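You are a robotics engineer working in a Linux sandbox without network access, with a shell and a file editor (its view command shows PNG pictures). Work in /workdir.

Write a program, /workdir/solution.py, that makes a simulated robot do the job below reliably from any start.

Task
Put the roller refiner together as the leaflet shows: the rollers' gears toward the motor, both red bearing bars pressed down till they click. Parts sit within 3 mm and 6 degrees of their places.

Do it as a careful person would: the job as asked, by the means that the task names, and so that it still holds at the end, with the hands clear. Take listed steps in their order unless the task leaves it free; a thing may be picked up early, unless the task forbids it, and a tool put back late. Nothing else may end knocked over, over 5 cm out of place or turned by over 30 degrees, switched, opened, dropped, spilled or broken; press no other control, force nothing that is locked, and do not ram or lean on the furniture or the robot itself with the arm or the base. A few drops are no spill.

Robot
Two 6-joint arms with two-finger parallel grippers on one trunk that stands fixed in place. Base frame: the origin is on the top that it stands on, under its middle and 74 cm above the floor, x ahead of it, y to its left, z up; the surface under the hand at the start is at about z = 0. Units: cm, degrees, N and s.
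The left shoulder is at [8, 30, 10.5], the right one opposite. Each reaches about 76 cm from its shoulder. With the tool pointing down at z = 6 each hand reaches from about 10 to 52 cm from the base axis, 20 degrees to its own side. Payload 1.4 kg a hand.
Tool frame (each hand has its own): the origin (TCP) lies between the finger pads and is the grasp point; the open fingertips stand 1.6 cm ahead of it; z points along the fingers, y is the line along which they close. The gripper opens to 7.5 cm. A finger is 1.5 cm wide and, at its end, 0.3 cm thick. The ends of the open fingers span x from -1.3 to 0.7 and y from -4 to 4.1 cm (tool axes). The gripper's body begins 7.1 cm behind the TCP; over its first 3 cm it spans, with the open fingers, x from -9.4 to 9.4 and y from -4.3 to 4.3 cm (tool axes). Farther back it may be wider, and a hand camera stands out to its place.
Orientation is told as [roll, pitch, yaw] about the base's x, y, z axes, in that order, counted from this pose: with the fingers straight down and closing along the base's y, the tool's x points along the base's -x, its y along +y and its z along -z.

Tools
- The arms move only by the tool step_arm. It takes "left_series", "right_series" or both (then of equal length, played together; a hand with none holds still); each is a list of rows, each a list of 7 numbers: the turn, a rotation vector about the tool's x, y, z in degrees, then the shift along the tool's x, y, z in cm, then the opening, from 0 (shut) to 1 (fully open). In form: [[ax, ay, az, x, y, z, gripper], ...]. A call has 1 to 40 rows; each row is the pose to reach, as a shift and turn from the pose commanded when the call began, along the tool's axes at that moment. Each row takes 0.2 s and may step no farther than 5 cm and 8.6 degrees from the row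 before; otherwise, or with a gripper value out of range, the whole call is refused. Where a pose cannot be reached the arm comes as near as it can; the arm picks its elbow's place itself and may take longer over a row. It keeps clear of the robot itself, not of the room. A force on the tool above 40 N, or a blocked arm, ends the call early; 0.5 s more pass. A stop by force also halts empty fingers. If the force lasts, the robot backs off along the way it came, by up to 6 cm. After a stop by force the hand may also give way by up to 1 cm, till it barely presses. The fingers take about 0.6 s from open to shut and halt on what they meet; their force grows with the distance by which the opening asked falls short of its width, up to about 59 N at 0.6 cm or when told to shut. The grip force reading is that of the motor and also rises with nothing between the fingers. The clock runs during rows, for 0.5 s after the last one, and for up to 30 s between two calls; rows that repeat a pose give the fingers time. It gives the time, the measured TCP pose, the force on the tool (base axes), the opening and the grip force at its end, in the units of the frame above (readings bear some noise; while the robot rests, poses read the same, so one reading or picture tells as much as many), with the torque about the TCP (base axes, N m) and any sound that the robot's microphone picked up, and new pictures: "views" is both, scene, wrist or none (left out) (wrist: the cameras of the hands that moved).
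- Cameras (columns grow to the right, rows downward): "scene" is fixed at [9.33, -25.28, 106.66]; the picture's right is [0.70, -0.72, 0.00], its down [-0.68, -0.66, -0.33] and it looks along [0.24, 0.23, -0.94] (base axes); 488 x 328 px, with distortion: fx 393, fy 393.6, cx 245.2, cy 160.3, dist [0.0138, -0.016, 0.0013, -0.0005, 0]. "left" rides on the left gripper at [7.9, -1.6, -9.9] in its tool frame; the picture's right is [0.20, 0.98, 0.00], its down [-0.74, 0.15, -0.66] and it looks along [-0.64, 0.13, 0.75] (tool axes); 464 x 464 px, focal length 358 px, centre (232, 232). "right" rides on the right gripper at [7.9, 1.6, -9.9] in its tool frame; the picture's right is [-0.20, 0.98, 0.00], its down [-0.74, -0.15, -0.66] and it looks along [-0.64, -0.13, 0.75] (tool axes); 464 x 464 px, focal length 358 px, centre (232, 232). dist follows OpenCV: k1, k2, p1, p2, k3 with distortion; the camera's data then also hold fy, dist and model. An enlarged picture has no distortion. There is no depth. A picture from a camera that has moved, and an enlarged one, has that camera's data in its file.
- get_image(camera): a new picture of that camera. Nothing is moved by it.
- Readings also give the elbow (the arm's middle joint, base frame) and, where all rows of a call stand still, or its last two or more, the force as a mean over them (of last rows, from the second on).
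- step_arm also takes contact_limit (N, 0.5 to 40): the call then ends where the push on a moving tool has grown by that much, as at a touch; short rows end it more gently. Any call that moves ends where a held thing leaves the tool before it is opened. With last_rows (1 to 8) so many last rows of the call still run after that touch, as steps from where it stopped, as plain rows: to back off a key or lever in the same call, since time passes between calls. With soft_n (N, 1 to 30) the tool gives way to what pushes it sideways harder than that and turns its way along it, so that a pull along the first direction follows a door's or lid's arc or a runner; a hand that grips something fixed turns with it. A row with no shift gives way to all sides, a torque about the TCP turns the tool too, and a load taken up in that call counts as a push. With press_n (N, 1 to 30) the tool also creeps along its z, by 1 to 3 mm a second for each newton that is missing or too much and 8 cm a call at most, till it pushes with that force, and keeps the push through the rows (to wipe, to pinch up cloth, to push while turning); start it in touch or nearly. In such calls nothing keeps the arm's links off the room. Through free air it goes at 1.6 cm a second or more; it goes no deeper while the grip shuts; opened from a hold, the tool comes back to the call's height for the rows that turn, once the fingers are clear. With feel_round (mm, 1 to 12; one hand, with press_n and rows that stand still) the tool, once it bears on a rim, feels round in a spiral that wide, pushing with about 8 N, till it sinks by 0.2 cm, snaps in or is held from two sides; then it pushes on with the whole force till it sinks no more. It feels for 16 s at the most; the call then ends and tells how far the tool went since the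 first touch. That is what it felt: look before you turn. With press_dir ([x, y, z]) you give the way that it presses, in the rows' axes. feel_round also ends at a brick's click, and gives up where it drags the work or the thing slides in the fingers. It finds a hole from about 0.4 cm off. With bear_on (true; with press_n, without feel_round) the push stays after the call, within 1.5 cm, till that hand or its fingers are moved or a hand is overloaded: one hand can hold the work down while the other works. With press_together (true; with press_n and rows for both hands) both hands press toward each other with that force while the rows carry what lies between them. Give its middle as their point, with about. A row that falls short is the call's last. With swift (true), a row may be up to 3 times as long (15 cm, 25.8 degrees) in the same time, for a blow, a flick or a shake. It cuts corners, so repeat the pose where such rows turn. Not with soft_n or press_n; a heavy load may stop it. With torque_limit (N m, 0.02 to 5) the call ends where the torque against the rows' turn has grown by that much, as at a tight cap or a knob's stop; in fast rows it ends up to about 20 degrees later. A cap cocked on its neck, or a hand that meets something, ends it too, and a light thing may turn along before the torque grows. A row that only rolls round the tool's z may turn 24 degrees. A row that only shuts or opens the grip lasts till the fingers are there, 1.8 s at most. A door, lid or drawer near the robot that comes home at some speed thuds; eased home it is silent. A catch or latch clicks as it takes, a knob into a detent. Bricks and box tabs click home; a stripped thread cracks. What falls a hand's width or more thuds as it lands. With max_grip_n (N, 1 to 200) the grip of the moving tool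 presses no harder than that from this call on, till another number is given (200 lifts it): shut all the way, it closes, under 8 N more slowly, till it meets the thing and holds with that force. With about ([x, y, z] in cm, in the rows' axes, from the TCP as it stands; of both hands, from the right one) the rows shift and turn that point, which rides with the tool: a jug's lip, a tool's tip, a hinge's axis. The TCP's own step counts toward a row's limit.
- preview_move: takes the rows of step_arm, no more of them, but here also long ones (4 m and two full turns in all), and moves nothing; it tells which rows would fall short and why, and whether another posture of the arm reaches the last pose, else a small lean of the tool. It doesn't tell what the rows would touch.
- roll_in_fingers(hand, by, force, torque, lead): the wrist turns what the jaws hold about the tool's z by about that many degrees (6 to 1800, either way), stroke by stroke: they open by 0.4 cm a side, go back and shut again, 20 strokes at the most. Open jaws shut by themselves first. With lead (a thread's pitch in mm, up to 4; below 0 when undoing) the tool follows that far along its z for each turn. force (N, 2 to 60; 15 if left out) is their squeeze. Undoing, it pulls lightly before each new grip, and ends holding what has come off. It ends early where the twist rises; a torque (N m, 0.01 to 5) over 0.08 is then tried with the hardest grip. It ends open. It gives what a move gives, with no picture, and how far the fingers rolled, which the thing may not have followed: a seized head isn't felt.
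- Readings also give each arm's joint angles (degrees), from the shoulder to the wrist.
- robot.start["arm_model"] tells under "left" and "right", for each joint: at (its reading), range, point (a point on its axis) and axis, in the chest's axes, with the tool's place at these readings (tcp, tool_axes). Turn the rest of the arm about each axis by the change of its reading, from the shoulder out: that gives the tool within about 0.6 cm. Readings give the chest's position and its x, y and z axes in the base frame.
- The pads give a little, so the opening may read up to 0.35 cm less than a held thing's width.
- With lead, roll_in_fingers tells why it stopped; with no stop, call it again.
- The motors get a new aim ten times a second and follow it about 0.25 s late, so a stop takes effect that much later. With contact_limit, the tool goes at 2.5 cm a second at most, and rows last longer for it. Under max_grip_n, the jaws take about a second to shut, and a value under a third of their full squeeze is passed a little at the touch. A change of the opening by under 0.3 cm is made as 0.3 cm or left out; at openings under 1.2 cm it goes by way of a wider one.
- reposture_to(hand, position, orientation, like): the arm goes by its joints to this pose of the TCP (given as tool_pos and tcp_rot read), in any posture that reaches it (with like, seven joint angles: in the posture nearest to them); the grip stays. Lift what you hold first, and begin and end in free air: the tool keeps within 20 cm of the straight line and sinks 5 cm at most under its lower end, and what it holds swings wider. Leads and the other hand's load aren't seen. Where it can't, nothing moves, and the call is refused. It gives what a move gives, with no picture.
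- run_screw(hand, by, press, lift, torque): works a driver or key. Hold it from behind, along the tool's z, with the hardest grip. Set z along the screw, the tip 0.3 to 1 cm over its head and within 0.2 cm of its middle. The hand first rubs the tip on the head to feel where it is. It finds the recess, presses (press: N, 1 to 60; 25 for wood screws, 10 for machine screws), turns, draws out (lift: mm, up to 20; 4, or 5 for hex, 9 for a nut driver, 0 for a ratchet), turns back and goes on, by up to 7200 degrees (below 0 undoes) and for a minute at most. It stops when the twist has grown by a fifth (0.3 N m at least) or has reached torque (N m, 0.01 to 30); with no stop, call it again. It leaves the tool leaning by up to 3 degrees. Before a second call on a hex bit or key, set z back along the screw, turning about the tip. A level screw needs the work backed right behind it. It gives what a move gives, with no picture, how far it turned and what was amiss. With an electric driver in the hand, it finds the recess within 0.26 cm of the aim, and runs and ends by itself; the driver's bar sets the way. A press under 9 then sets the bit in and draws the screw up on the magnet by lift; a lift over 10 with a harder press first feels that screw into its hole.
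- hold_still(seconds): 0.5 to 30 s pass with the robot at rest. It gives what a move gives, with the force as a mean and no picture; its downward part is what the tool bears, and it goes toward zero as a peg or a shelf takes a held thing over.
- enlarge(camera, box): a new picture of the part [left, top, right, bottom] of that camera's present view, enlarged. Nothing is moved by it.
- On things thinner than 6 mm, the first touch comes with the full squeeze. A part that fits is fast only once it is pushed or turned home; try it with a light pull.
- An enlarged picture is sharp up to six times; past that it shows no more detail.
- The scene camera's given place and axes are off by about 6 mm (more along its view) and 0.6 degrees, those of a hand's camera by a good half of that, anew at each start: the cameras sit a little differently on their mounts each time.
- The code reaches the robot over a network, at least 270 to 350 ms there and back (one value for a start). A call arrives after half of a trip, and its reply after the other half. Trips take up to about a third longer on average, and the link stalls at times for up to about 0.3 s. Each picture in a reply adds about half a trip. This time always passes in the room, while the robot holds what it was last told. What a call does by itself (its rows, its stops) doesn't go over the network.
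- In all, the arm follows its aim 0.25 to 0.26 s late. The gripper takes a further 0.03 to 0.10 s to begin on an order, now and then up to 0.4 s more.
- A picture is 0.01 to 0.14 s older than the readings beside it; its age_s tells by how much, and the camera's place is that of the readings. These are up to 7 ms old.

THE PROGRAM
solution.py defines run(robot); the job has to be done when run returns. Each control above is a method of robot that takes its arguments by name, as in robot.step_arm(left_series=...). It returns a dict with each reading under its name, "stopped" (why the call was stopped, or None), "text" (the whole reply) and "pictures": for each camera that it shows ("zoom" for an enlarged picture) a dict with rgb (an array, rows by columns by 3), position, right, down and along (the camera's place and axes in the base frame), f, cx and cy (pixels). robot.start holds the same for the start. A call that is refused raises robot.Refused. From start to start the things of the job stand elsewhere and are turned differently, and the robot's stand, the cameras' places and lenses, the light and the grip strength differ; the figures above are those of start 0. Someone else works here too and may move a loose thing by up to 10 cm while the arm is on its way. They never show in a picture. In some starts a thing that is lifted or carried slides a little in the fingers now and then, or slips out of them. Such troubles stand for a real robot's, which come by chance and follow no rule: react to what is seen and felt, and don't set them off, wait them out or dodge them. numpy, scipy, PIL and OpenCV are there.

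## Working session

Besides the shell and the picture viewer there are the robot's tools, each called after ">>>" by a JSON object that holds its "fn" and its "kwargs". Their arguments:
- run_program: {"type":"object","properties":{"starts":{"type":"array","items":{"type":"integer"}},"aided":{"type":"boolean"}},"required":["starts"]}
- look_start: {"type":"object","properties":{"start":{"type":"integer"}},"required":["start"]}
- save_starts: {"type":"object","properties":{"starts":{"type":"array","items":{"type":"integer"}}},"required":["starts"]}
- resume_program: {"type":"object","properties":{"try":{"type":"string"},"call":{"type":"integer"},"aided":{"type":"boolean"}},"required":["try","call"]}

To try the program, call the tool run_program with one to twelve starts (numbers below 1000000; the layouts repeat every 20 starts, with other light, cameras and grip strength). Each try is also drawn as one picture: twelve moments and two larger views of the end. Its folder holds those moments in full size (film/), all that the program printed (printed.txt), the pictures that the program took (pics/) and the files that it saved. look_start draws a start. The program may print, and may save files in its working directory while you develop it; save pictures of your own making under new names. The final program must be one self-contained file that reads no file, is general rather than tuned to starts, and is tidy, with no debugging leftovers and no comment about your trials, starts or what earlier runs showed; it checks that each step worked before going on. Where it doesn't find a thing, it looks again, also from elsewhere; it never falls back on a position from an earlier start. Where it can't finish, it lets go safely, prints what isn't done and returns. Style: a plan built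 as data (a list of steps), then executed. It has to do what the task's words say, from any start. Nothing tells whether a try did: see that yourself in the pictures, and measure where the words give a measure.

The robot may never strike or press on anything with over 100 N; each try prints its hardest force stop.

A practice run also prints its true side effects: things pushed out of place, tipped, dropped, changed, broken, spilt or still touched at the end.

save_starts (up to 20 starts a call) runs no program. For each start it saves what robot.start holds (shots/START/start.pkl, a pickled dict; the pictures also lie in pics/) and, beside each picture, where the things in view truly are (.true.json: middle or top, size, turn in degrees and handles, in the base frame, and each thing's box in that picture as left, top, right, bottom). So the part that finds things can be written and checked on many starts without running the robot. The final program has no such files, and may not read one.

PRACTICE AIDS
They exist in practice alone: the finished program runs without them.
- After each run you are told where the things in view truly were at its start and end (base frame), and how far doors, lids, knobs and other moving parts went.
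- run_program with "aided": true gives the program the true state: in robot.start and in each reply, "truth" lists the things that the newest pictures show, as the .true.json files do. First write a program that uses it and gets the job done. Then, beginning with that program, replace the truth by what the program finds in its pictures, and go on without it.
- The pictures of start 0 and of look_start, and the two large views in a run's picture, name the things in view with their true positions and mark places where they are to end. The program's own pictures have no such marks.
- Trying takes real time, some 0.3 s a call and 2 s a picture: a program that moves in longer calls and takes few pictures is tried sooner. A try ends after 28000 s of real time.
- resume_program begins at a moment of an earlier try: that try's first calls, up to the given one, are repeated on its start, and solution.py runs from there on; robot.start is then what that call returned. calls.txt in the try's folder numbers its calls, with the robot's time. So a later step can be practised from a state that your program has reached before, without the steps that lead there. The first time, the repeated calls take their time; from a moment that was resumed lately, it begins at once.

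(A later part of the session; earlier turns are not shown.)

```bash
cd /workdir && cat dev/src/20_models.py dev/src/55_parts.py
```

```text
# ------------------------------------------------------------------ models

WALL_X, WALL_TOP, SLOT_PITCH, PIN_TOP = 4.4, 8.0, 4.1, 10.6
BOARD_TOP, LEAFLET_LEAN = 0.9, 27


def refiner_shape():
    """Origin under the middle roller on the board's top, x toward the motor."""
    px, py = (-5.96, 12.2), (-11.28, 10.04)
    solids = [(np.vstack([prism(Z, (0.68, 1.15), rounded(px, py, 0.35)),
                          prism(Z, (0.53, 1.3), rounded(px, py, 0.2, inset=0.15))]), "cream")]
    solids += [(lathe(Z, foot, [(0, 0.95), (0.53, 0.95)], 12), "black")
               for foot in itertools.product((-5.17, 11.41), (-10.49, 9.25))]
    for x in (-WALL_X, WALL_X):
        span = (x - 0.39, x + 0.39)
        solids += [(box(span, (-6.8, 6.8), (1.3, 5.05)), "cream"),
                   (box(span, (-10.2, -6.8), (1.3, 4.58)), "cream")]
        for a, b in ((-6.8, -4.71), (-3.49, -0.61), (0.61, 3.49), (4.71, 6.8)):
            solids.append((prism(X, span, [(a, 5.05), (b, 5.05), (b, 7.7), (b - 0.29, WALL_TOP),
                                           (a + 0.29, WALL_TOP), (a, 7.7)]), "cream"))
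        for y, foot, top in ((SLOT_PITCH / 2, WALL_TOP, PIN_TOP), (-9.2, 4.58, 6.4)):
            solids.append((lathe(Z, (x, y), [(foot, 0.245), (top - 0.3, 0.245), (top, 0.1)], 12),
                           "steel"))
    solids += [(box((-2, 2), (y - 0.24, y + 0.24), (1.3, 2)), "cream") for y in (-9.2, 9.2)]
    motor = [prism(Z, (2.28 - 0.9 * np.sin(a), 6.93 + 0.9 * np.sin(a)),
                   rounded((6.6, 11.81), (-6.23, 6.23), 0.9 * np.cos(a) + 0.01,
                           inset=0.9 * (1 - np.cos(a)))) for a in np.radians([0, 30, 60, 90])]
    solids += [(np.vstack(motor), "cream"),
               (lathe(Z, (9.2, -4), [(7.83, 0.67), (8.25, 0.67)], 20), "green"),
               (lathe(X, (0, 2.56), [(5, 0.84), (6.6, 0.84)], 20), "brass")]
    marks = [(prism(Z, [7.84], [(7.8, y - 0.15), (10.6, y - 0.15), (10.6, y + 0.15),
                                (7.8, y + 0.15)]), (0, 0, 1), "black")
             for y in -0.95 + 0.8 * np.arange(7)]
    marks.append((prism(X, [-4.81], [(-4.49, 1.92), (4.49, 1.92), (4.49, 4.45), (-4.49, 4.45)]),
                  (-1, 0, 0), "navy"))
    return Shape(solids, marks)


def board_shape():
    """The kit's board with its stands, rails and posts, in the refiner's frame."""
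    solids = [(box((-11.7, 16.3), (-39, 37), (-4, 0)), "green")]
    for x, y, side in itertools.product((2.95, 11.75), (17.5, 24.5, 31.5), (-1, 1)):
        solids.append((prism(X, (x - 0.4, x + 0.4), [(y, 0), (y + 1.4 * side, 0), (y, 2.3),
                             (y + 1.4 * side, 3.5), (y + side, 3.5)]), "grey"))
    solids += [(box((x + 0.42 * side, x + 0.9 * side), (-31.2, -20.2), (0, 1)), "grey")
               for x in (-2.7, -7.7) for side in (-1, 1)]
    solids += [(lathe(Z, (x, -32.5), [(0, 0.5), (1.85, 0.5), (2.9, 0.2)], 8), "black")
               for x in (3.9, 12.7)]
    return Shape(solids, gap=0.4)


def pan_shape():
    """Of its thin, rounded sheet only the rim and the floor's edges show."""
    def outline(inset, steps):
        return rounded((-8.5, 8.5), (-3.67, 3.67), 0.4 - inset, steps, inset)

    outer, inner = outline(0, 2), outline(0.1, 2)
    walls = [(prism(Z, (0, 1.6), [outer[k - 1], outer[k], inner[k], inner[k - 1]]), None)
             for k in range(len(outer))]
    marks = [(prism(Z, [z], outline(inset, 4)), (0, 0, up), "steel")
             for z, inset in ((1.6, 0.03), (0.12, 0)) for up in (-1, 1)]
    marks.append((prism(Z, [0.19], outline(0.11, 4)), (0, 0, 1), "steel"))
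    return Shape([(prism(Z, (0, 0.06), inner), None)] + walls, marks)


def roller_shape():
    """Along x, with the gear toward +x."""
    return Shape([(lathe(X, (0, 0), [(-3.8, 1.9), (-3.7, 2), (3.7, 2), (3.8, 1.9)], 40), "steel"),
                  (lathe(X, (0, 0), [(-5.73, 0.55), (5.07, 0.55)], 20), "steel"),
                  (lathe(X, (0, 0), [(5.07, 2.07), (5.86, 2.07)], 40), "brass")])


def bar_shape():
    """Along x, with the origin on the underside and the tongues toward -z."""
    solids = [(box((-6.8, 6.8), (-0.6, 0.6), (0, 1.1)), "red")]
    solids += [(np.vstack([box((x - 0.55, x + 0.55), (-0.38, 0.38), (0, -1.55)),
                           box((x - 0.4, x + 0.4), (-0.38, 0.38), (-1.8,))]), "red")
               for x in (-SLOT_PITCH, 0, SLOT_PITCH)]
    marks = [(prism(Z, [z], circle((x, 0), 0.35, 12)), (0, 0, up), "red")
             for x in (-SLOT_PITCH / 2, SLOT_PITCH / 2) for z, up in ((0, -1), (1.1, 1))]
    return Shape(solids, marks, gap=0.12)


def ears(low, high, paint):
    """The two bored ears of the hopper or the chute: solids and marks."""
    places = [(0, -WALL_X), (0, WALL_X)]
    return ([(lathe(Z, p, [(low, 0.65), (high, 0.65)], 20), paint) for p in places],
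            [(prism(Z, [z], circle(p, 0.3, 12)), (0, 0, up), paint)
             for p in places for z, up in ((low, -1), (high, 1))])


def hopper_shape():
    solids, marks = ears(1.35, 2.28, "blue")
    end = [(-2.7, 4.2), (2.7, 4.2), (2.7, 2.62), (1.41, 0.05), (-1.41, 0.05), (-2.7, 2.62)]
    for s in (-1, 1):
        slope = [(2.7 * s, 2.62), (2.4 * s, 2.62), (1.11 * s, 0.05), (1.41 * s, 0.05)]
        solids += [(corners, "blue") for corners in (
            prism(Y, (3.5 * s, 3.2 * s), end), prism(Y, (-3.5, 3.5), slope),
            box((2.7 * s, 2.4 * s), (-3.5, 3.5), (2.62, 4.2)),
            box((-0.39, 0.39), (3.5 * s, 4.05 * s), (1.44, 2.28)))]
    return Shape(solids, marks, gap=0.15)


def chute_shape():
    """Origin between the ears' undersides; it slopes down toward +x."""
    solids, marks = ears(0, 1.2, "steel")
    side = [(-2.18, 0.85), (-2.18, 2.71), (0.99, 2.72), (3.39, 0.44), (3.39, -1.34)]
    solids.append((prism(Y, (-3.55, 3.55), [(-2.9, 1.37), (3.39, -1.13), (3.39, -1.34),
                                            (-2.84, 1.2)]), "steel"))
    solids += [(prism(Y, (3.55 * s, 3.75 * s), side), "steel") for s in (-1, 1)]
    return Shape(solids, marks, gap=0.15)


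def finger_shape(side):
    """The finger on that side of the tool's y, with its pad at y = 0."""
    sections = [box((back, front), (side * inner, side * outer), (z,))
                for z, front, back, inner, outer in (
                    (TIP, 0.57, -0.59, 0, 0.27), (-1.16, 0.58, -2.91, 0.06, 0.74),
                    (-3.62, 0.62, -5.22, 0.24, 1.75), (-4.95, 0.56, -7.62, 0.41, 2.36),
                    (-5.25, 0.56, -9.26, 0.41, 2.36), (-6.24, 0.38, -9.26, 0.47, 2.51))]
    return Shape([(np.vstack(pair), "black") for pair in zip(sections, sections[1:])])


def palm_shape():
    """The gripper behind its fingers, with the camera of either hand."""
    return Shape([(box((-9.4, 0.5), (-4.5, 4.5), (-6.2, -8.5)), "black"),
                  (lathe(Z, (-4.4, 0), [(-8.5, 2.9), (-18, 2.9)], 12), "black"),
                  (box((-9.8, -7), (-1.5, 1.5), (-8.5, -11)), "black")], gap=0.5)


TIP, PAD, FULL_OPENING = 1.55, 0.5, 7.5
FINGERS = {side: finger_shape(side) for side in (-1, 1)}
PALM = palm_shape()
CAMERA = Shape([(box((6.6, 10.2), (-3.2, 3.2), (-8.9, -12.4)), "black"),
                (box((-2, 7), (-1.8, 1.8), (-10, -12.4)), "black")], gap=0.5)


def hand(tool, opening):
    """The (shape, pose) list of a hand; the fingers come first."""
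    return ([(FINGERS[side], tool @ shift(y=side * opening / 2)) for side in (-1, 1)]
            + [(PALM, tool), (CAMERA, tool)])


# ------------------------------------------------------------------- parts

@dataclass(eq=False)
class Grip:
    """The tool's pose in a part's frame, the width between the pads, and what it costs to choose it."""
    tool: np.ndarray
    width: float
    cost: float = 0.0


def grips(width, closing, approach, points, cost=0.0, pitches=(-35, -20, 0, 20, 35)):
    """Grips whose pads meet the part at (x, y, z, extra cost), leaning about the closing line."""
    axes = [np.c_[np.cross(y, approach), y, approach] for y in (np.array(closing), -np.array(closing))]
    return [Grip(pose(R, point) @ spin(Y, pitch) @ shift(z=PAD - TIP), width, cost + extra)
            for *point, extra in points for R in axes for pitch in pitches]


@dataclass(eq=False)
class Kind:
    """What is known of a kind of part.

    paint, patch, patch_size: its telling colour, and where and how wide that is on it.
    rests: how it may lie, each with the turn after which it looks the same.
    alike: the turns that leave it as it is.
    gates: the heights over its seat at which it is about to enter something.
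    play: how far beside and above its seat it may be seen and still count as in it.
    echoes: the shifts after which much of it looks the same.
    """
    name: str
    shape: Shape
    weight: float
    paint: str
    patch: tuple
    patch_size: float
    rests: list
    alike: np.ndarray
    gates: tuple
    play: tuple
    grips: list
    echoes: tuple = ()

    def more_grips(self):
        """Grips that lean a little differently, for a part that lies awkwardly."""
        pad = shift(z=TIP - PAD)
        return [Grip(grip.tool @ pad @ spin(Y, pitch) @ inv(pad), grip.width, grip.cost + 0.5)
                for grip in self.grips for pitch in (-10, -5, 5, 10)]


ALONG_X, ALONG_Y, ALONG_Z, FROM_ABOVE = (1, 0, 0), (0, 1, 0), (0, 0, 1), (0, 0, -1)
END_FOR_END = spin(Z, np.array([0, 180]))
PAN = Kind(
    "pan", pan_shape(), 1.4, "steel", (0, 0, 0.8), 8, [(np.eye(4), 180)], END_FOR_END, (7.3, 1.0), (0.22, 0.35),
    grips(0.1, ALONG_X, FROM_ABOVE, [(8.45, y, 1.2, abs(y) / 3) for y in (0, -1.5, 1.5)])
    + grips(0.1, ALONG_Y, FROM_ABOVE, [(x, 3.62, 1, 1) for x in (0, -4, 4)]))
ROLLER = Kind(
    "roller", roller_shape(), 4.2, "brass", (5.5, 0, 0), 3, [(np.eye(4), 360)],
    spin(X, np.arange(0, 360, 7.5)), (4.9, 3.4), (0.35, 0.35),
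    grips(4, ALONG_Y, FROM_ABOVE, [(x, 0, 0, abs(x - 0.4) / 2) for x in (0.4, -0.6, 1.4)]))
BAR = Kind(
    "bar", bar_shape(), 0.3, "red", (0, 0, 0.3), 10,
    [(spin(X, 90), 360), (np.eye(4), 180), (spin(X, 180), 180)], END_FOR_END, (3.1,), (0.35, 0.9),
    grips(1.2, ALONG_Y, FROM_ABOVE, [(x, 0, 0.6, abs(x)) for x in (0, -1.2, 1.2)])
    + grips(1.1, ALONG_Z, ALONG_Y, [(x, -0.2, 0.55, abs(x) / 8) for x in (-2.05, 2.05, -5.8, 5.8)])
    + grips(1.2, ALONG_Y, ALONG_Z, [(x, 0, 0.45, 1) for x in (-2.05, 2.05, -5.8, 5.8)])
    + grips(1.1, ALONG_X, ALONG_Y, [(x, -0.15, -1.25, 4) for x in (-4.1, 4.1)]),
    echoes=(shift(x=-SLOT_PITCH), shift(x=SLOT_PITCH)))
HOPPER = Kind(
    "hopper", hopper_shape(), 0.5, "blue", (0, 0, 2.2), 6,
    [(np.eye(4), 180), (spin(Y, 63), 360), (spin(Y, 180), 180), (spin(X, 80), 360)],
    END_FOR_END, (2.0,), (0.35, 0.3),
    grips(5.4, ALONG_X, FROM_ABOVE, [(0, y, 3.4, abs(y) / 2) for y in (0, -1.2, 1.2)])
    + grips(0.3, ALONG_Y, FROM_ABOVE, [(x, 3.35, 3.6, 1.5) for x in (0, -1.2, 1.2)],
            pitches=(-50, -35, -20, 0, 20, 35, 50))
    + grips(0.3, ALONG_X, FROM_ABOVE, [(2.55, y, 3.5, 1.5) for y in (0, -1.8, 1.8)])
    + grips(7, ALONG_Y, ALONG_X, [(-1.7, 0, 3.2, 2)], pitches=np.arange(-75, 76, 15))
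    + grips(5.4, ALONG_X, ALONG_Y, [(0, -2.2, 3.4, 2)]))
CHUTE = Kind(
    "chute", chute_shape(), 1.0, "steel", (0.3, 0, 0.7), 6,
    [(spin(Y, -21), 360), (np.eye(4), 360), (spin(Y, 137), 360), (spin(Y, 180), 360)],
    np.eye(4)[None], (4.2, 2.3), (0.35, 0.3),
    grips(0.2, ALONG_Y, FROM_ABOVE, [(x, y, z, extra) for y in (-3.65, 3.65) for x, z, extra in
                                     ((-1.3, 2.1, 0.3), (1.6, 1.3, 0), (0.3, 2.3, 0.6), (2.3, 0.6, 0.3))],
          pitches=(-50, -35, -20, 0, 20, 35, 50)))

# Shut fingertips just over the middle of a bar.
PRESSES = [grip for closing in (ALONG_X, ALONG_Y) for grip in grips(0, closing, FROM_ABOVE, [(0, 0, 2.2, 0)])]


@dataclass(eq=False)
class Part:
    """One part. Its pose is None while it is lost or in a hand; its seat is set once it sits.

    last: its pose when it got lost; tries: how often the present grip was tried.
    """
    kind: Kind
    pose: np.ndarray = None
    seat: np.ndarray = None
    last: np.ndarray = None
    tries: int = 0


def patches(kind, views, points, taken):
    """The places on a grid where a kind's paint stands out most, one by one."""
    paint, count = mosaic(views, lambda view: view.paint(kind.paint), points)
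    paint *= np.sqrt(np.minimum(count / 3, 1))
    for shape, T in taken:
        for height in (0, carry(T, [shape.middle])[0, Z]):
            paint[shape.distance(carry(inv(T), points * (1, 1, 0) + (0, 0, height)), 1) < 0.7] = 0
    width = 0.35 * kind.patch_size / (points[1, 0, X] - points[0, 0, X])
    amount = cv2.GaussianBlur(paint, (0, 0), width) - 0.8 * cv2.GaussianBlur(paint, (0, 0), 2.5 * width)
    while amount.max() > 0.025:
        place = points[np.unravel_index(amount.argmax(), amount.shape)]
        amount[norm(points - place, axis=-1) < 1.5 + 0.5 * kind.patch_size] = 0
        yield place


def credit(kind, T, views, others):
    """From 0 to 1: less where a part would be in the place of something else, or lacks its colour."""
    shape, share = kind.shape, 1.0
    if any(other is shape and apart(T, P, shape.middle)[0] < 1 for other, P in others):
        return 0.0
    if kind.paint == "steel":
        points = shape.middle + shape.half * box(*[np.linspace(-0.8, 0.8, 9)] * 3)
        points = carry(T, points[shape.distance(points) < 0.3])
        share = np.concatenate([[0]] + [sample(view.paint("steel"), view.pixels(points)[None])[0]
                                        [view.shows(points, others)] for view in views]).mean()
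    sunk = -clearance([(shape, T)], others + [(TABLE, shift(z=-0.3))], 0)
    return np.clip(2 - 2.5 * sunk, 0, 1) * min(0.3 + 1.5 * share, 1)


def best_echo(kind, fit, views, others):
    """A fit, or else one of its echoes, where the views clearly favour that."""
    if not kind.echoes:
        return fit
    own, *echoes = (track(views, kind.shape, fit.pose @ echo, leeway(0.8, 0.15), others)
                    for echo in (np.eye(4), *kind.echoes))
    best = max(echoes, key=lambda echo: echo.worth)
    return best if best.worth > 1.1 * max(own.worth, fit.worth, FAINT) else fit


def recognise(kind, place, floor, views, others):
    """The best fit of a part that rests at about a height, with its patch of paint near a place."""
    def merit(view):
        eye = view.camera[:3, 3]
        shown = view.shows(place + box((-3, 0, 3), (-3, 0, 3), [0]) * kind.shape.radius / 5, others)
        return shown.mean() ** 2 * (eye[Z] - place[Z]) / norm(eye - place) ** 2

    views = [view for view in sorted(views, key=merit, reverse=True)[:4] if merit(view) > 0.002]
    fits = []
    for view in views[:2]:
        scale = view.focal / norm(view.camera[:3, 3] - place)
        step = min(np.degrees(9 / (scale * kind.shape.radius)), 15)
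        for rest, period in kind.rests:
            lift = floor - carry(rest, kind.shape.corners)[:, Z].min()
            patch = carry(rest, [kind.patch])[0]
            poses = (shift(*place[:2], lift) @ spin(Z, np.arange(0, period, step)) @ shift(*-patch[:2]) @ rest)
            for T in search([view], kind.shape, poses, 3.5 * scale, others, 3):
                fits.append(track([view], kind.shape, T, leeway((6, 6, 5), 1), others))
    fits = [best_echo(kind, track(views, kind.shape, fit.pose, leeway(4, 0.6), others), views, others)
            for fit in sorted(fits, key=lambda fit: -fit.worth)[:8]]
    for fit in fits:
        fit.credit = credit(kind, fit.pose, views, others)
    return max(fits, key=lambda fit: fit.worth, default=Fit(np.eye(4)))
```

```bash
cd /workdir && cat dev/src/40_vision.py
```

```text
# ------------------------------------------------------------------ vision

IMAGE, FOCAL, LAST_ROW = 464, 358.1, 380
BRIGHT_PAINTS = ("red", "blue", "brass")
# Grades of a fit's worth.
SURE, LIKELY, FAINT = 10, 5.5, 4


def hidden_by(solids, eye, points, grow=-0.004):
    hidden = np.zeros(len(points), bool)
    for shape, T in solids:
        back = inv(T)
        hidden |= shape.hides(carry(back, [eye])[0], carry(back, points), grow)
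    return hidden


def sample(image, pixels):
    return cv2.remap(image, np.ascontiguousarray(pixels, np.float32), None, cv2.INTER_LINEAR)


def slopes(image, blur):
    """Gradients with doubled angles, so that those of the colours add up."""
    image = cv2.GaussianBlur(image, (0, 0), blur)
    gx, gy = (cv2.Sobel(image, cv2.CV_32F, *order, scale=blur / 8) for order in ((1, 0), (0, 1)))
    return np.dstack([(gx * gx - gy * gy).sum(2), 2 * (gx * gy).sum(2)])


def free_pixels(mount, opening):
    """A picture that is 1 where the hand doesn't hide the room from its own camera."""
    free = np.ones((IMAGE, IMAGE), np.uint8)
    free[LAST_ROW:] = 0
    for shape, T in hand(inv(mount), opening)[:2]:
        for corners in shape.solids:
            local = carry(T, corners)
            pixels = np.int32(local[:, :2] / local[:, 2:] * FOCAL + IMAGE / 2)
            cv2.fillConvexPoly(free, cv2.convexHull(pixels), 0)
    return cv2.erode(free, np.ones((9, 9)), borderValue=0)


@dataclass
class Outline:
    """Points on the edges of a model, as a picture should show them."""
    points: np.ndarray
    pixels: np.ndarray
    normals: np.ndarray
    weight: np.ndarray
    paint: np.ndarray
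    rim: np.ndarray

    def __getitem__(self, which):
        return Outline(*(value[which] for value in vars(self).values()))


class Eye:
    """A hand's camera in one posture, and what it has in sight past the fingers and other blinds."""
    focal, centre = FOCAL, np.full(2, (IMAGE - 1) / 2)

    def __init__(self, arm, q, blinds=()):
        self.arm, self.q, self.opening, self.blinds = arm, q, arm.opening, list(blinds)
        self.place(arm.tool(q) @ arm.mount)

    def place(self, camera):
        self.camera, self.tool = camera, camera @ inv(self.arm.mount)
        self.fingers = hand(self.tool, self.opening)[:2]

    def pixels(self, points):
        local = (points - self.camera[:3, 3]) @ self.camera[:3, :3]
        return self.centre + self.focal * local[..., :2] / np.maximum(local[..., 2:], 0.01)

    def rays(self, pixels):
        local = np.insert((pixels - self.centre) / self.focal, 2, 1, axis=-1)
        return unit(local @ self.camera[:3, :3].T)

    def shows(self, points, others=()):
        pixels = self.pixels(points)
        shown = ((pixels > 3) & (pixels < (IMAGE - 4, LAST_ROW))).all(1)
        shown[shown] = ~hidden_by(self.fingers + self.blinds + list(others), self.camera[:3, 3], points[shown])
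        return shown

    def outline(self, shape, T, others=(), most=900):
        eye = self.camera[:3, 3]
        k, rim, length = shape.edges_seen(carry(inv(T), [eye])[0], most)
        points = carry(T, shape.points[k])
        pixels = self.pixels(points)
        along = (self.pixels(points + 0.01 * shape.along[k] @ T[:3, :3].T) - pixels) / 0.01
        weight = length * norm(along, axis=1)
        outline = Outline(points, pixels, unit(along[:, ::-1] * (-1, 1)), weight, shape.paint[k], rim)
        return outline[self.shows(points, others)]

    def rates(self, outline, centre):
        """How far each point moves across its edge as the model turns about a centre or shifts."""
        local = (outline.points - self.camera[:3, 3]) @ self.camera[:3, :3]
        inward = -(outline.normals * local[:, :2]).sum(1) / local[:, 2]
        rate = (self.focal / local[:, 2:] * np.c_[outline.normals, inward]) @ self.camera[:3, :3].T
        return np.c_[np.radians(np.cross(outline.points - centre, rate)), rate]

    def doubt(self, shape, T, centre, others):
        """The covariance of a model's turn about a centre and its shift, were it fitted from here."""
        outline = self.outline(shape, T, others, 250)
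        rates = self.rates(outline, centre)
        return np.linalg.inv(rates.T * outline.weight @ rates / 50 + np.diag([0.1] * 3 + [1] * 3))


class View(Eye):
    """A picture from a hand's camera.

    Against other pictures, what it shows may be off by a leeway (`give`) about a pivot.
    """

    def __init__(self, arm, picture, blinds=()):
        super().__init__(arm, joints(inv(arm.base) @ camera_pose(picture) @ inv(arm.told_mount)), blinds)
        self.focal, self.centre = picture["f"], np.array([picture["cx"], picture["cy"]]) - 0.5
        self.rgb = picture["rgb"]
        self.update()

    @property
    def log(self):
        return np.log(np.float32(self.rgb) + 20)

    def update(self):
        """Places the camera by the arm's present calibration."""
        self.place(self.arm.tool(self.q) @ self.arm.mount)
        self.give, self.pivot = leeway(0.25, 0.02), self.camera[:3, 3]
        self.free = free_pixels(self.arm.mount, self.opening)

    def give_about(self, centre):
        turns, shifts = self.give[:3], self.give[3:]
        return np.r_[turns, shifts + np.cross(np.radians(turns), centre - self.pivot, axis=0)]

    @functools.lru_cache(8)
    def paint(self, name):
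        """For each pixel, how surely it has that paint."""
        r, g, b = np.moveaxis(np.log(cv2.GaussianBlur(np.float32(self.rgb), (0, 0), 0.8) + 6), 2, 0)
        if name == "steel":
            # Steel is only a little cooler than the table; the fingers are a neutral grey.
            grey = np.median((b - r)[200:LAST_ROW][self.free[200:LAST_ROW] == 0])
            pale = (np.abs(r - g) < 0.17) & (b - g < 0.25) & (g > 4.2)
            table = np.median(np.r_[(b - r)[pale & (self.free > 0)], grey])
            excess = np.where(pale, 3 * (b - r - np.clip(table, grey - 0.08, grey - 0.03) - 0.045), -1)
        elif name == "red":
            excess = r - g - 0.5
        elif name == "blue":
            excess = np.minimum(b - g - 0.22, b - r - 0.35)
        elif name == "green":
            excess = np.minimum(g - r - 0.15, g - b + 0.05)
        else:
            excess = np.minimum(np.minimum(g - b - 0.38, r - g + 0.05), g - r + 0.65)
        return np.float32(np.clip(0.5 + 5 * excess, 0, 1))

    @functools.lru_cache(16)
    def near_paint(self, name):
        return cv2.dilate(self.paint(name), np.ones((7, 7)))

    @functools.lru_cache(12)
    def slopes(self, blur):
        return slopes(self.log, blur)

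    def bears_out(self, outline, pixels):
        """How well the colours near some pixels (points x any x 2) suit the outline's paints."""
        suits = np.ones(pixels.shape[:2])
        for name in set(outline.paint) & set(BRIGHT_PAINTS):
            own = outline.paint == name
            suits[own] = sample(self.near_paint(name), pixels[own])
        return suits

    def edges_near(self, outline, reach, blur):
        """Offsets and strengths of the picture's best edges across each point of an outline."""
        step, (nx, ny) = 0.7 * blur, outline.normals.T[..., None]
        offsets = np.arange(-int(reach / step) - 2, int(reach / step) + 3) * step
        line = outline.pixels[:, None] + offsets[:, None] * outline.normals[:, None]
        aside = 2 * blur * np.stack([-ny, nx], axis=-1)
        slope = sum(sample(self.slopes(blur), line + k * aside) for k in (-1, 0, 1)) / 3
        slope = np.sqrt(np.maximum(slope[..., 0] * (nx * nx - ny * ny) + slope[..., 1] * 2 * nx * ny, 0))
        a, b, c = slope[:, :-2], slope[:, 1:-1], slope[:, 2:]
        peak = np.where((b > a) & (b >= c), b, 0)
        at = offsets[1:-1] + step * np.clip(0.5 * (a - c) / np.minimum(a - 2 * b + c, -1e-9), -0.5, 0.5)
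        strength = peak ** 2 / (peak ** 2 + 0.02 ** 2) * (0.6 + 0.4 * peak / (peak + 0.15))
        strength *= 0.1 + 0.9 * self.bears_out(outline, line[:, 1:-1])
        best = np.argsort(-strength * np.exp(-0.5 * (at / reach) ** 2), axis=1)[:, :4]
        return np.take_along_axis(at, best, 1), np.take_along_axis(strength, best, 1)

    @functools.lru_cache(4)
    def edge_maps(self):
        """At half size: for 12 directions, how much more of an edge there is than nearby; the paints."""
        slope = slopes(cv2.resize(self.log, None, fx=0.5, fy=0.5, interpolation=cv2.INTER_AREA), 0.7)
        maps = []
        for angle in np.arange(12) * np.pi / 6:
            edge = np.maximum(2 * slope @ np.float32([np.cos(angle), np.sin(angle)]) - norm(slope, axis=2), 0)
            edge = cv2.GaussianBlur(edge / (edge + 0.03 ** 2), (0, 0), 1)
            maps.append(edge - 0.7 * cv2.blur(edge, (21, 21)))
        return np.array(maps + [0.3 * (self.near_paint(name)[::2, ::2] - 1) for name in BRIGHT_PAINTS])

    @functools.lru_cache(2)
    def windows(self, half):
        maps = np.pad(self.edge_maps(), ((0, 0), (half, half), (half, half)))
        return np.lib.stride_tricks.sliding_window_view(maps, (2 * half + 1,) * 2, axis=(1, 2))

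    def slide(self, shape, T, reach, others):
        """Slides a pose over the picture by up to `reach` pixels; gives the best score and its pose."""
        half, outline = int(reach / 2), self.outline(shape, T, others, 300)
        if len(outline.weight) < 10:
            return 0.0, T
        windows = self.windows(half)
        direction = np.round(np.arctan2(*outline.normals.T[::-1]) * 12 / np.pi).astype(int) % 12
        column, row = np.round(outline.pixels.T / 2 - 0.25).astype(int)
        gains = windows[direction, row, column]
        for k, name in enumerate(BRIGHT_PAINTS):
            own = outline.paint == name
            gains[own] += windows[12 + k, row[own], column[own]]
        scores = np.tensordot(outline.weight.astype(np.float32), gains, 1)
        best = np.array(np.unravel_index(scores.argmax(), scores.shape))[::-1]
        middle = outline.pixels.mean(0)
        swing = np.degrees(np.cross(*self.rays(np.array([middle, middle + 2 * (best - half)]))))
        return scores.max() / np.sqrt(outline.weight.sum()), nudge(T, np.r_[swing, 0, 0, 0], self.camera[:3, 3])


def search(views, shape, poses, reach, others, count):
    """So many of some poses as best suit the views, each moved to where the first view shows it."""
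    found = [[view.slide(shape, T, reach, others) for view in views] for T in poses]
    found.sort(key=lambda entries: -sum(score for score, _ in entries))
    return [entries[0][1] for entries in found[:count]]


def mosaic(views, image_of, points):
    """The mean of the views' images at a grid of points, and how many views show each."""
    total = count = 0
    for view in views:
        pixels = view.pixels(points)
        free = np.float32(sample(view.free, pixels))
        total, count = total + free * sample(image_of(view), pixels), count + free
    return total / (count + 1e-6), count


def grid(x, y, step, height):
    xs, ys = np.meshgrid(np.arange(*x, step), np.arange(*y, step), indexing="ij")
    return np.dstack([xs, ys, np.full(xs.shape, height)])


def match(at, strength, expected, sigma):
    """Where each point's edge most likely is, and how surely there is one."""
    likely = strength * np.exp(-0.5 * ((at - expected[:, None]) / sigma) ** 2)
    total = likely.sum(1)
    return (likely * at).sum(1) / (total + 1e-9), total / (total + 0.25)


@dataclass
class Fit:
    """A pose and how well the pictures bear it out.

    score: the share of its outline that lies on edges; length: that outline's pixels;
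    weakest: the same share, for the edges that fix it in its worst direction;
    doubt: the leeway that is left; seen: the pose as each view shows it.
    """
    pose: np.ndarray
    score: float = 0.0
    length: float = 0.0
    weakest: float = 0.0
    doubt: np.ndarray = None
    seen: dict = None
    credit: float = 1.0

    @property
    def worth(self):
        share = min(self.score - 0.1, 2 * self.weakest)
        return self.credit * share * np.sqrt(self.length) if self.length > 150 else -np.inf


def leeway(angles, shifts, frame=np.eye(4)):
    """How far a pose may be off, about and along the axes of a frame."""
    return np.kron(np.eye(2), frame[:3, :3]) * np.r_[np.broadcast_to(angles, 3), np.broadcast_to(shifts, 3)]


def track(views, shape, T, freedom, others=(), reach=8, outline=View.outline):
    """Fits a model's edges to the pictures, from a pose that is a few pixels off.

    The unknowns are the model's turn and shift and, with several pictures, how each of them gives.
    """
    centre, x = carry(T, [shape.middle])[0], np.zeros(6 + 6 * len(views))
    moves = {view: np.c_[freedom, np.kron(own, view.give_about(centre))]
             for view, own in zip(views, np.eye(len(views)) * (len(views) > 1))}
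    for reach in np.geomspace(reach, 2, int(np.log2(reach)) + 1):
        blur, rows = 0.8 if reach < 6 else 1.5, []
        for view, move in moves.items():
            seen = outline(view, shape, nudge(T, move @ x, centre), others)
            if len(seen.weight) > 5:
                rates = view.rates(seen, centre + move[3:] @ x) @ move
                rows.append((*view.edges_near(seen, reach + 4, blur), seen.weight, rates))
        if not rows:
            return Fit(T)
        (at, strength, weight, rates), last = map(np.concatenate, zip(*rows)), x
        for sigma in np.geomspace(0.6 * reach, max(0.2 * reach, 0.7), 8):
            goal, sure = match(at, strength, rates @ (x - last), sigma)
            weighted = rates.T * weight * sure / (30 * sigma ** 2)
            spread = np.linalg.inv(weighted @ rates + np.eye(len(x)))
            x = spread @ weighted @ (goal + rates @ last)
    found = [match(at, strength, rates @ (x - last) + aside, 0.7)[1] for aside in (0, -3.5, 3.5)]
    support = weight * (found[0] - (found[1] + found[2]) / 2)
    shifts = rates[:, 3:6]
    weakest = eigvalsh(shifts.T * support @ shifts, shifts.T * weight @ shifts + 1e-6 * np.eye(3))[0]
    return Fit(nudge(T, freedom @ x[:6], centre), support.sum() / weight.sum(), weight.sum(), weakest,
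               freedom @ np.linalg.cholesky(spread[:6, :6]),
               {view: nudge(T, move @ x, centre) for view, move in moves.items()})


def sight(view, shape, guesses, reach, freedom, others=()):
    """A shape as one picture shows it, from guesses that are up to `reach` pixels off."""
    found = search([view], shape, guesses, reach, others, 2)
    return max((track([view], shape, T, freedom, others, 16) for T in [guesses[0]] + found),
               key=lambda fit: fit.worth)
```

```bash
cd /workdir && cat dev/src/60_cell.py
```

```text
# ---------------------------------------------------------------- the cell

def body(margin):
    """The robot's pole and its arms' bases and feet, with a margin that is less round the pole.

    The pole leans back and bears a head; the room behind it counts as taken, as an arm would get caught there.
    """
    d, e = margin, 0.3 * margin
    pole = carry(shift(-1, 0, 13) @ spin(Y, -18), lathe(Z, (0, 0), [(0, 2.7), (55, 2.7)], 8))
    solids = [lathe(Z, (0, 0), [(0, 4.5 + e), (7 + e, 4.5 + e)], 12), lathe(Z, (0, 0), [(7, 3.2), (14, 3.2)], 12),
              np.vstack([pole, box([-45], (-2.7, 2.7), (5, 65))]), box((-45, 10), (-8, 8), (60, 90))]
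    for y in (-30, 30):
        foot = rounded((2.2 - d, 9.8 + d), (y - 10.2 - d, y + 10.2 + d), d + 0.1, 2)
        solids += [lathe(Z, (6, y), [(0, 5 + d), (14 + d, 5 + d)], 12), prism(Z, (0, 0.6 + d), foot)]
    return Shape([(solid, "black") for solid in solids], gap=1)


BODY, KEEP_OUT = body(0), body(2)
TABLE = Shape([(box((-15, 80), (-100, 70), (-20, 0)), "table")], gap=20)
# The room that the leaflet takes up behind its foot, where its place is known and where it isn't.
LEAFLET, BACKDROP = (Shape([(prism(Y, (-y, y), [(-1.2, -1), (13.6, 28), (40, 28), (40, -1)]), "paper")], gap=2)
                     for y in (25, 40))
ENVELOPE = Shape([(box((-5.2, 5.2), (-7, 7), (0, PIN_TOP)), "cream"),
                  (box((-6, 12.2), (-11.3, 10), (0, 8.3)), "cream")], gap=2)
LOOSE_TOP, REAR = 6.3, -6
PARKED = np.array([35, -25, 95, 70, 0, 0.0])
LINK_BALLS = 12
JOINT_WEIGHTS = (1, 1, 1, 0.5, 0.5, 0.2)


def grow(tree, targets, free):
    """Extends a tree of postures (each with its parent) toward targets as far as is free; gives the new ones."""
    nodes = np.array(list(tree))
    starts = nodes[cdist(targets, nodes, w=JOINT_WEIGHTS).argmin(1)]
    steps = (targets - starts) * 24 / np.maximum(np.abs(targets - starts).max(1, keepdims=True), 24)
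    lines = np.linspace(starts, starts + steps, 17, axis=1)[:, 1:]
    counts = np.cumprod(free(lines.reshape(-1, 6)).reshape(lines.shape[:2]), axis=1).sum(1)
    new = {tuple(line[count - 2]): tuple(start) for start, line, count in zip(starts, lines, counts)
           if count > 2 and tuple(line[count - 2]) not in tree}
    tree.update(new)
    return np.reshape(list(new), (-1, 6))


def branch(tree, node):
    """The postures from a node of a tree back to its root."""
    nodes = [tuple(node)]
    while tree[nodes[-1]]:
        nodes.append(tree[nodes[-1]])
    return nodes


def shorten(postures, open_way):
    """The postures after the first, without those that a straight way can skip."""
    postures, kept = np.array(postures), [0]
    while kept[-1] < len(postures) - 1:
        skips = range(len(postures) - 1, kept[-1] + 1, -1)
        kept.append(next((k for k in skips if open_way(postures[kept[-1]], postures[k])), kept[-1] + 1))
    return postures[kept[1:]]


class Cell:
    """The robot's surroundings, as far as they are known, and safe ways through them."""

    def __init__(self, robot):
        self.robot, self.random = robot, np.random.default_rng(0)
        self.arms = [Arm(robot, "left"), Arm(robot, "right")]
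        self.refiner, self.leaflet = None, (BACKDROP, shift(x=45))
        self.parts, self.shunned = [], []

    def other(self, arm):
        return self.arms[arm is self.arms[0]]

    def holder(self):
        return next((arm for arm in self.arms if arm.load), None)

    def seated(self, seat):
        return next((part for part in self.parts if part.seat is seat), None)

    @contextlib.contextmanager
    def risking(self, arm, posture):
        """Notes a posture as one to shun, should a setback come of it."""
        try:
            yield
        except Setback as setback:
            self.shunned.append((arm, posture, 8 if isinstance(setback, NoWay) else 3))
            raise

    def dislike(self, arm, postures):
        """What postures cost for being like shunned ones."""
        return sum(cost * np.nan_to_num(np.exp(-(norm(postures - posture, axis=-1) / 30) ** 2))
                   for owner, posture, cost in self.shunned if owner is arm)

    def lying(self, without=None):
        return [(part.kind.shape, part.pose) for part in self.parts
                if part is not without and part.pose is not None]

    def scenery(self, without=None):
        """What may hide a part from a camera."""
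        fixed = [(REFINER, self.refiner), (BOARD, shift(z=-0.3) @ self.refiner), (BODY, np.eye(4))]
        return fixed + self.lying(without)

    def obstacles(self, without=None):
        """What a hand must not touch. The supports lie a little low, as the fingertips may graze them."""
        return self.scenery(without) + [(TABLE, shift(z=-0.3)), (KEEP_OUT, np.eye(4)), self.leaflet]

    def zones(self):
        """What an arm keeps out of when it travels."""
        if self.refiner is None:
            return [(TABLE, shift(z=12.5)), self.leaflet]
        tall = [(shape, T) for shape, T in self.lying() if carry(T, shape.corners)[:, Z].max() > LOOSE_TOP]
        return [(TABLE, shift(z=LOOSE_TOP)), self.leaflet, (ENVELOPE, self.refiner)] + tall

    def gaps(self, arm, postures, only_links=False):
        """For each posture, the gap from the arm to each thing that it must not touch, itself included.

        The tool also keeps ahead of the table's rear, so that nothing can drop behind it.
        """
        centres, radii = arm.balls(postures)
        last = LINK_BALLS if only_links else len(radii)
        spans = norm(centres[:, LINK_BALLS:, None] - centres[:, None, :4], axis=-1) - radii[:4]
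        columns = [spans.min(2) - radii[LINK_BALLS:]]
        columns += [(shape.distance(carry(inv(T), centres), 8) - radii)[:, 2:last]
                    for shape, T in self.zones() + [(TABLE, np.eye(4)), (BODY, np.eye(4))]]
        if not only_links:
            columns.append(arm.tool(postures)[:, X, 3:] - REAR)
        return np.stack([column.min(1) for column in columns], axis=1)

    def route(self, arm, goal):
        """Postures that lead to a goal. The margin may be less only near both ends."""
        others, other_radii = self.other(arm).balls(self.other(arm).q)

        def gaps(postures):
            centres, radii = arm.balls(postures)
            spans = (cdist(centres.reshape(-1, 3), others) - other_radii).min(1)
            return np.c_[self.gaps(arm, postures), (spans.reshape(centres.shape[:2]) - radii).min(1)]

        def free(postures):
            away = cdist(arm.tool(postures)[:, :3, 3], end_tools)
            needed = np.minimum((end_gaps + 0.3 * away[..., None]).min(1), margin) - 0.2
            return (gaps(postures) > needed).all(1) & (slack(postures) >= min(slack(ends).min(), 0) - 1)

        def open_way(a, b):
            return free(np.linspace(a, b, int(np.abs(a - b).max() / 1.5) + 2)).all()

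        if slack(goal) < 0:
            raise NoWay(f"the {arm.name} arm doesn't reach there")
        ends, margin = np.array([arm.q, goal]), 2.5
        end_gaps, end_tools = gaps(ends), arm.tool(ends)[:, :3, 3]
        if open_way(*ends):
            return ends[1:]
        # A tree of postures grows from either end till both meet, with less of a margin as time goes on.
        trees = [{tuple(end): None} for end in ends]
        above = arm.solve(shift(z=np.arange(2, 16, 4))[:, None] @ arm.tool(ends)).reshape(-1, 6)
        targets = above[slack(above) > 0]
        for margin in np.clip(np.linspace(3, 0.7, 120), 1.2, 2.5):
            mix = self.random.choice([0, 0, 0.3, 0.5, 0.7, 1, 1], (16, 1))
            scatter = self.random.normal(size=(16, 6)) * self.random.choice([8, 20, 40], (16, 1))
            targets = np.vstack([targets, ends[0] + mix * (ends[1] - ends[0]) + scatter - [0, 5, 0, 0, 0, 0]])
            fresh = [grow(tree, targets, free) for tree in trees]
            targets = np.vstack([new[:4] for new in fresh])
            for side, new in enumerate(fresh):
                nodes = np.array(list(trees[1 - side]))
                spans = cdist(new, nodes, w=JOINT_WEIGHTS)
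                for k in np.argsort(spans.min(1))[:2]:
                    link = (new[k], nodes[spans[k].argmin()])
                    if open_way(*link):
                        first, second = link[::-1] if side else link
                        return shorten(branch(trees[0], first)[::-1] + branch(trees[1], second), open_way)
        raise NoWay(f"the {arm.name} arm finds no free way")

    def travel(self, arm, goal):
        arm.sweep(self.route(arm, goal))

    def park(self, arm):
        goal = PARKED * [arm.side, 1, 1, 1, 1, 1]
        if np.abs(arm.q - goal).max() > 3:
            self.travel(arm, goal)

    def viewpoints(self, arm, target, distances, count, slant=0.5, spread=1):
        """Safe postures in which the camera sees a point beside the fingers."""
        def basis(z, hint):
            x = unit(np.cross(hint, z))
            return np.stack([x, np.cross(z, x), z], axis=-1)

        random = self.random
        line = unit(np.c_[random.normal(size=(count, 2)) * slant, -np.ones(count)])
        ray = unit((0, -0.34, 1) + spread * random.uniform(-1, 1, (count, 3)) * (0.25, 0.08, 0))
        R = basis(line, random.normal(size=(count, 3))) @ np.swapaxes(basis(ray, (0, 1, 0)), 1, 2)
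        postures = arm.solve(pose(R, target - line * random.uniform(*distances, (count, 1))) @ inv(arm.mount))
        postures = postures[slack(postures) > 2][:count // 20]
        return postures[self.gaps(arm, postures).min(1) > 3] if len(postures) else postures

    def in_sight(self, arm, postures, points):
        """For each posture, which points the camera sees well, past the fingers."""
        cameras = arm.tool(postures) @ arm.mount
        local = carry(inv(cameras), points)
        pixels = local[..., :2] / np.maximum(local[..., 2:], 1) * FOCAL + IMAGE / 2
        free = sample(cv2.erode(free_pixels(arm.mount, arm.opening), np.ones((13, 13)), borderValue=0), pixels)
        distance = norm(local, axis=-1)
        steep = cameras[:, None, Z, 3] - points[:, Z] > 0.6 * distance
        seen = (free > 0.5) & (local[..., 2] > 5) & steep & (distance < 56)
        walls = [(BODY, np.eye(4))] + ([] if self.refiner is None else [(ENVELOPE, self.refiner)])
        for row, camera in zip(seen, cameras):
            row[row] = ~hidden_by(walls, camera[:3, 3], points[row])
        return seen

    def picture(self, arm):
        other, reply = self.other(arm), self.robot.get_image(camera=arm.name)
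        return View(arm, reply["pictures"][arm.name], hand(other.tool(), other.opening))

    def picture_from(self, arm, posture):
        """A list of the one view from there; it is empty where the arm finds no way."""
        try:
            self.travel(arm, posture)
        except NoWay:
            return []
        return [self.picture(arm)]

    def look_at(self, arm, target, distances, count):
        """Views of a point from postures that differ as much as they can."""
        self.park(self.other(arm))
        postures = self.viewpoints(arm, target, distances, 5000)
        if not len(postures):
            return []
        chosen, views = [postures[cdist(postures, [arm.q]).argmin()]], []
        while len(chosen) < count:
            chosen.append(postures[cdist(postures, chosen).min(1).argmax()])
        while chosen:
            views += self.picture_from(arm, chosen.pop(cdist(chosen, [arm.q]).argmin()))
        return views

    def watch(self, holder, shape, hold, poses, way):
        """Takes the other arm, clear of the holder's way, to where it adds most to the holder's views of its load.

        Gives a list of that arm, which is empty where it finds no such place.
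        """
        def cost(q):
            others = [sureness(Eye(arm, q, hand(T @ hold, holder.opening)), T) for T in poses]
            return np.diagonal(np.linalg.inv(np.add(own, others)), 0, 1, 2).sum(0) @ [0.003, 0.003, 0.008, 1, 1, 0.3]

        def sureness(eye, T):
            middle = carry(T, [shape.middle])[0]
            return np.linalg.inv(eye.doubt(shape, T, middle, self.scenery())
                                 + eye.doubt(REFINER, self.refiner, middle, self.lying() + [(shape, T)]))

        arm, centre, path = self.other(holder), carry(poses[0], [shape.middle])[0], holder.solve(way)
        own = [sureness(Eye(holder, holder.solve(T @ hold)), T) for T in poses]
        others, other_radii = holder.balls(path)
        for margin in (4, 3.5, 3, 3, 3):
            postures = self.viewpoints(arm, centre - (0, 0, 1.5), (19, 36), 40000, slant=1, spread=1.6)
            centres, radii = arm.balls(postures)
            free = [(cdist(own_balls, others.reshape(-1, 3)) - np.tile(other_radii, len(path))
                     - radii[:, None]).min() > margin for own_balls in centres]
            for q in sorted(postures[np.array(free, bool)][:120], key=cost)[:6]:
                with contextlib.suppress(NoWay):
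                    self.travel(arm, q)
                    return [arm]
        return []

    def scan(self, points, times):
        """Takes pictures until each point was seen so many times, as far as the arms can."""
        views, wanted = [], np.full(len(points), times)
        for arm in sorted(self.arms, key=lambda arm: -arm.side * points[:, Y].mean()):
            own = (points[:, Y] * arm.side >= 0) & (wanted > 0)
            if own.sum() <= len(points) / 10:
                continue
            self.park(self.other(arm))
            targets = points[own][self.random.choice(own.sum(), 24)]
            postures = np.vstack([self.viewpoints(arm, target, (28, 45), 1000) for target in targets])
            if not len(postures):
                continue
            seen = self.in_sight(arm, postures, points) & (points[:, Y] * arm.side > -8)
            eyes = (arm.tool(postures) @ arm.mount)[:, :3, 3]
            while True:
                worth = seen @ wanted ** 2 / (1 + np.abs(postures - arm.q).max(1) / 400)
                best = np.argmax(worth)
                if worth[best] < min(5, len(points) / 10):
                    break
                for view in self.picture_from(arm, postures[best]):
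                    views.append(view)
                    wanted = np.maximum(wanted - seen[best], 0)
                seen[norm(eyes - eyes[best], axis=1) < 7] = False
        return views


def work_area(rear=2):
    """Points on the table where parts may lie."""
    points = box(np.arange(rear, 60, 4), np.arange(-66, 48, 4), [1])
    reach = np.hypot(points[:, X] - 6, np.abs(points[:, Y]) - 30)
    return points[(reach > 9) & (reach < 62) & (BODY.distance(points) > 2)]
```

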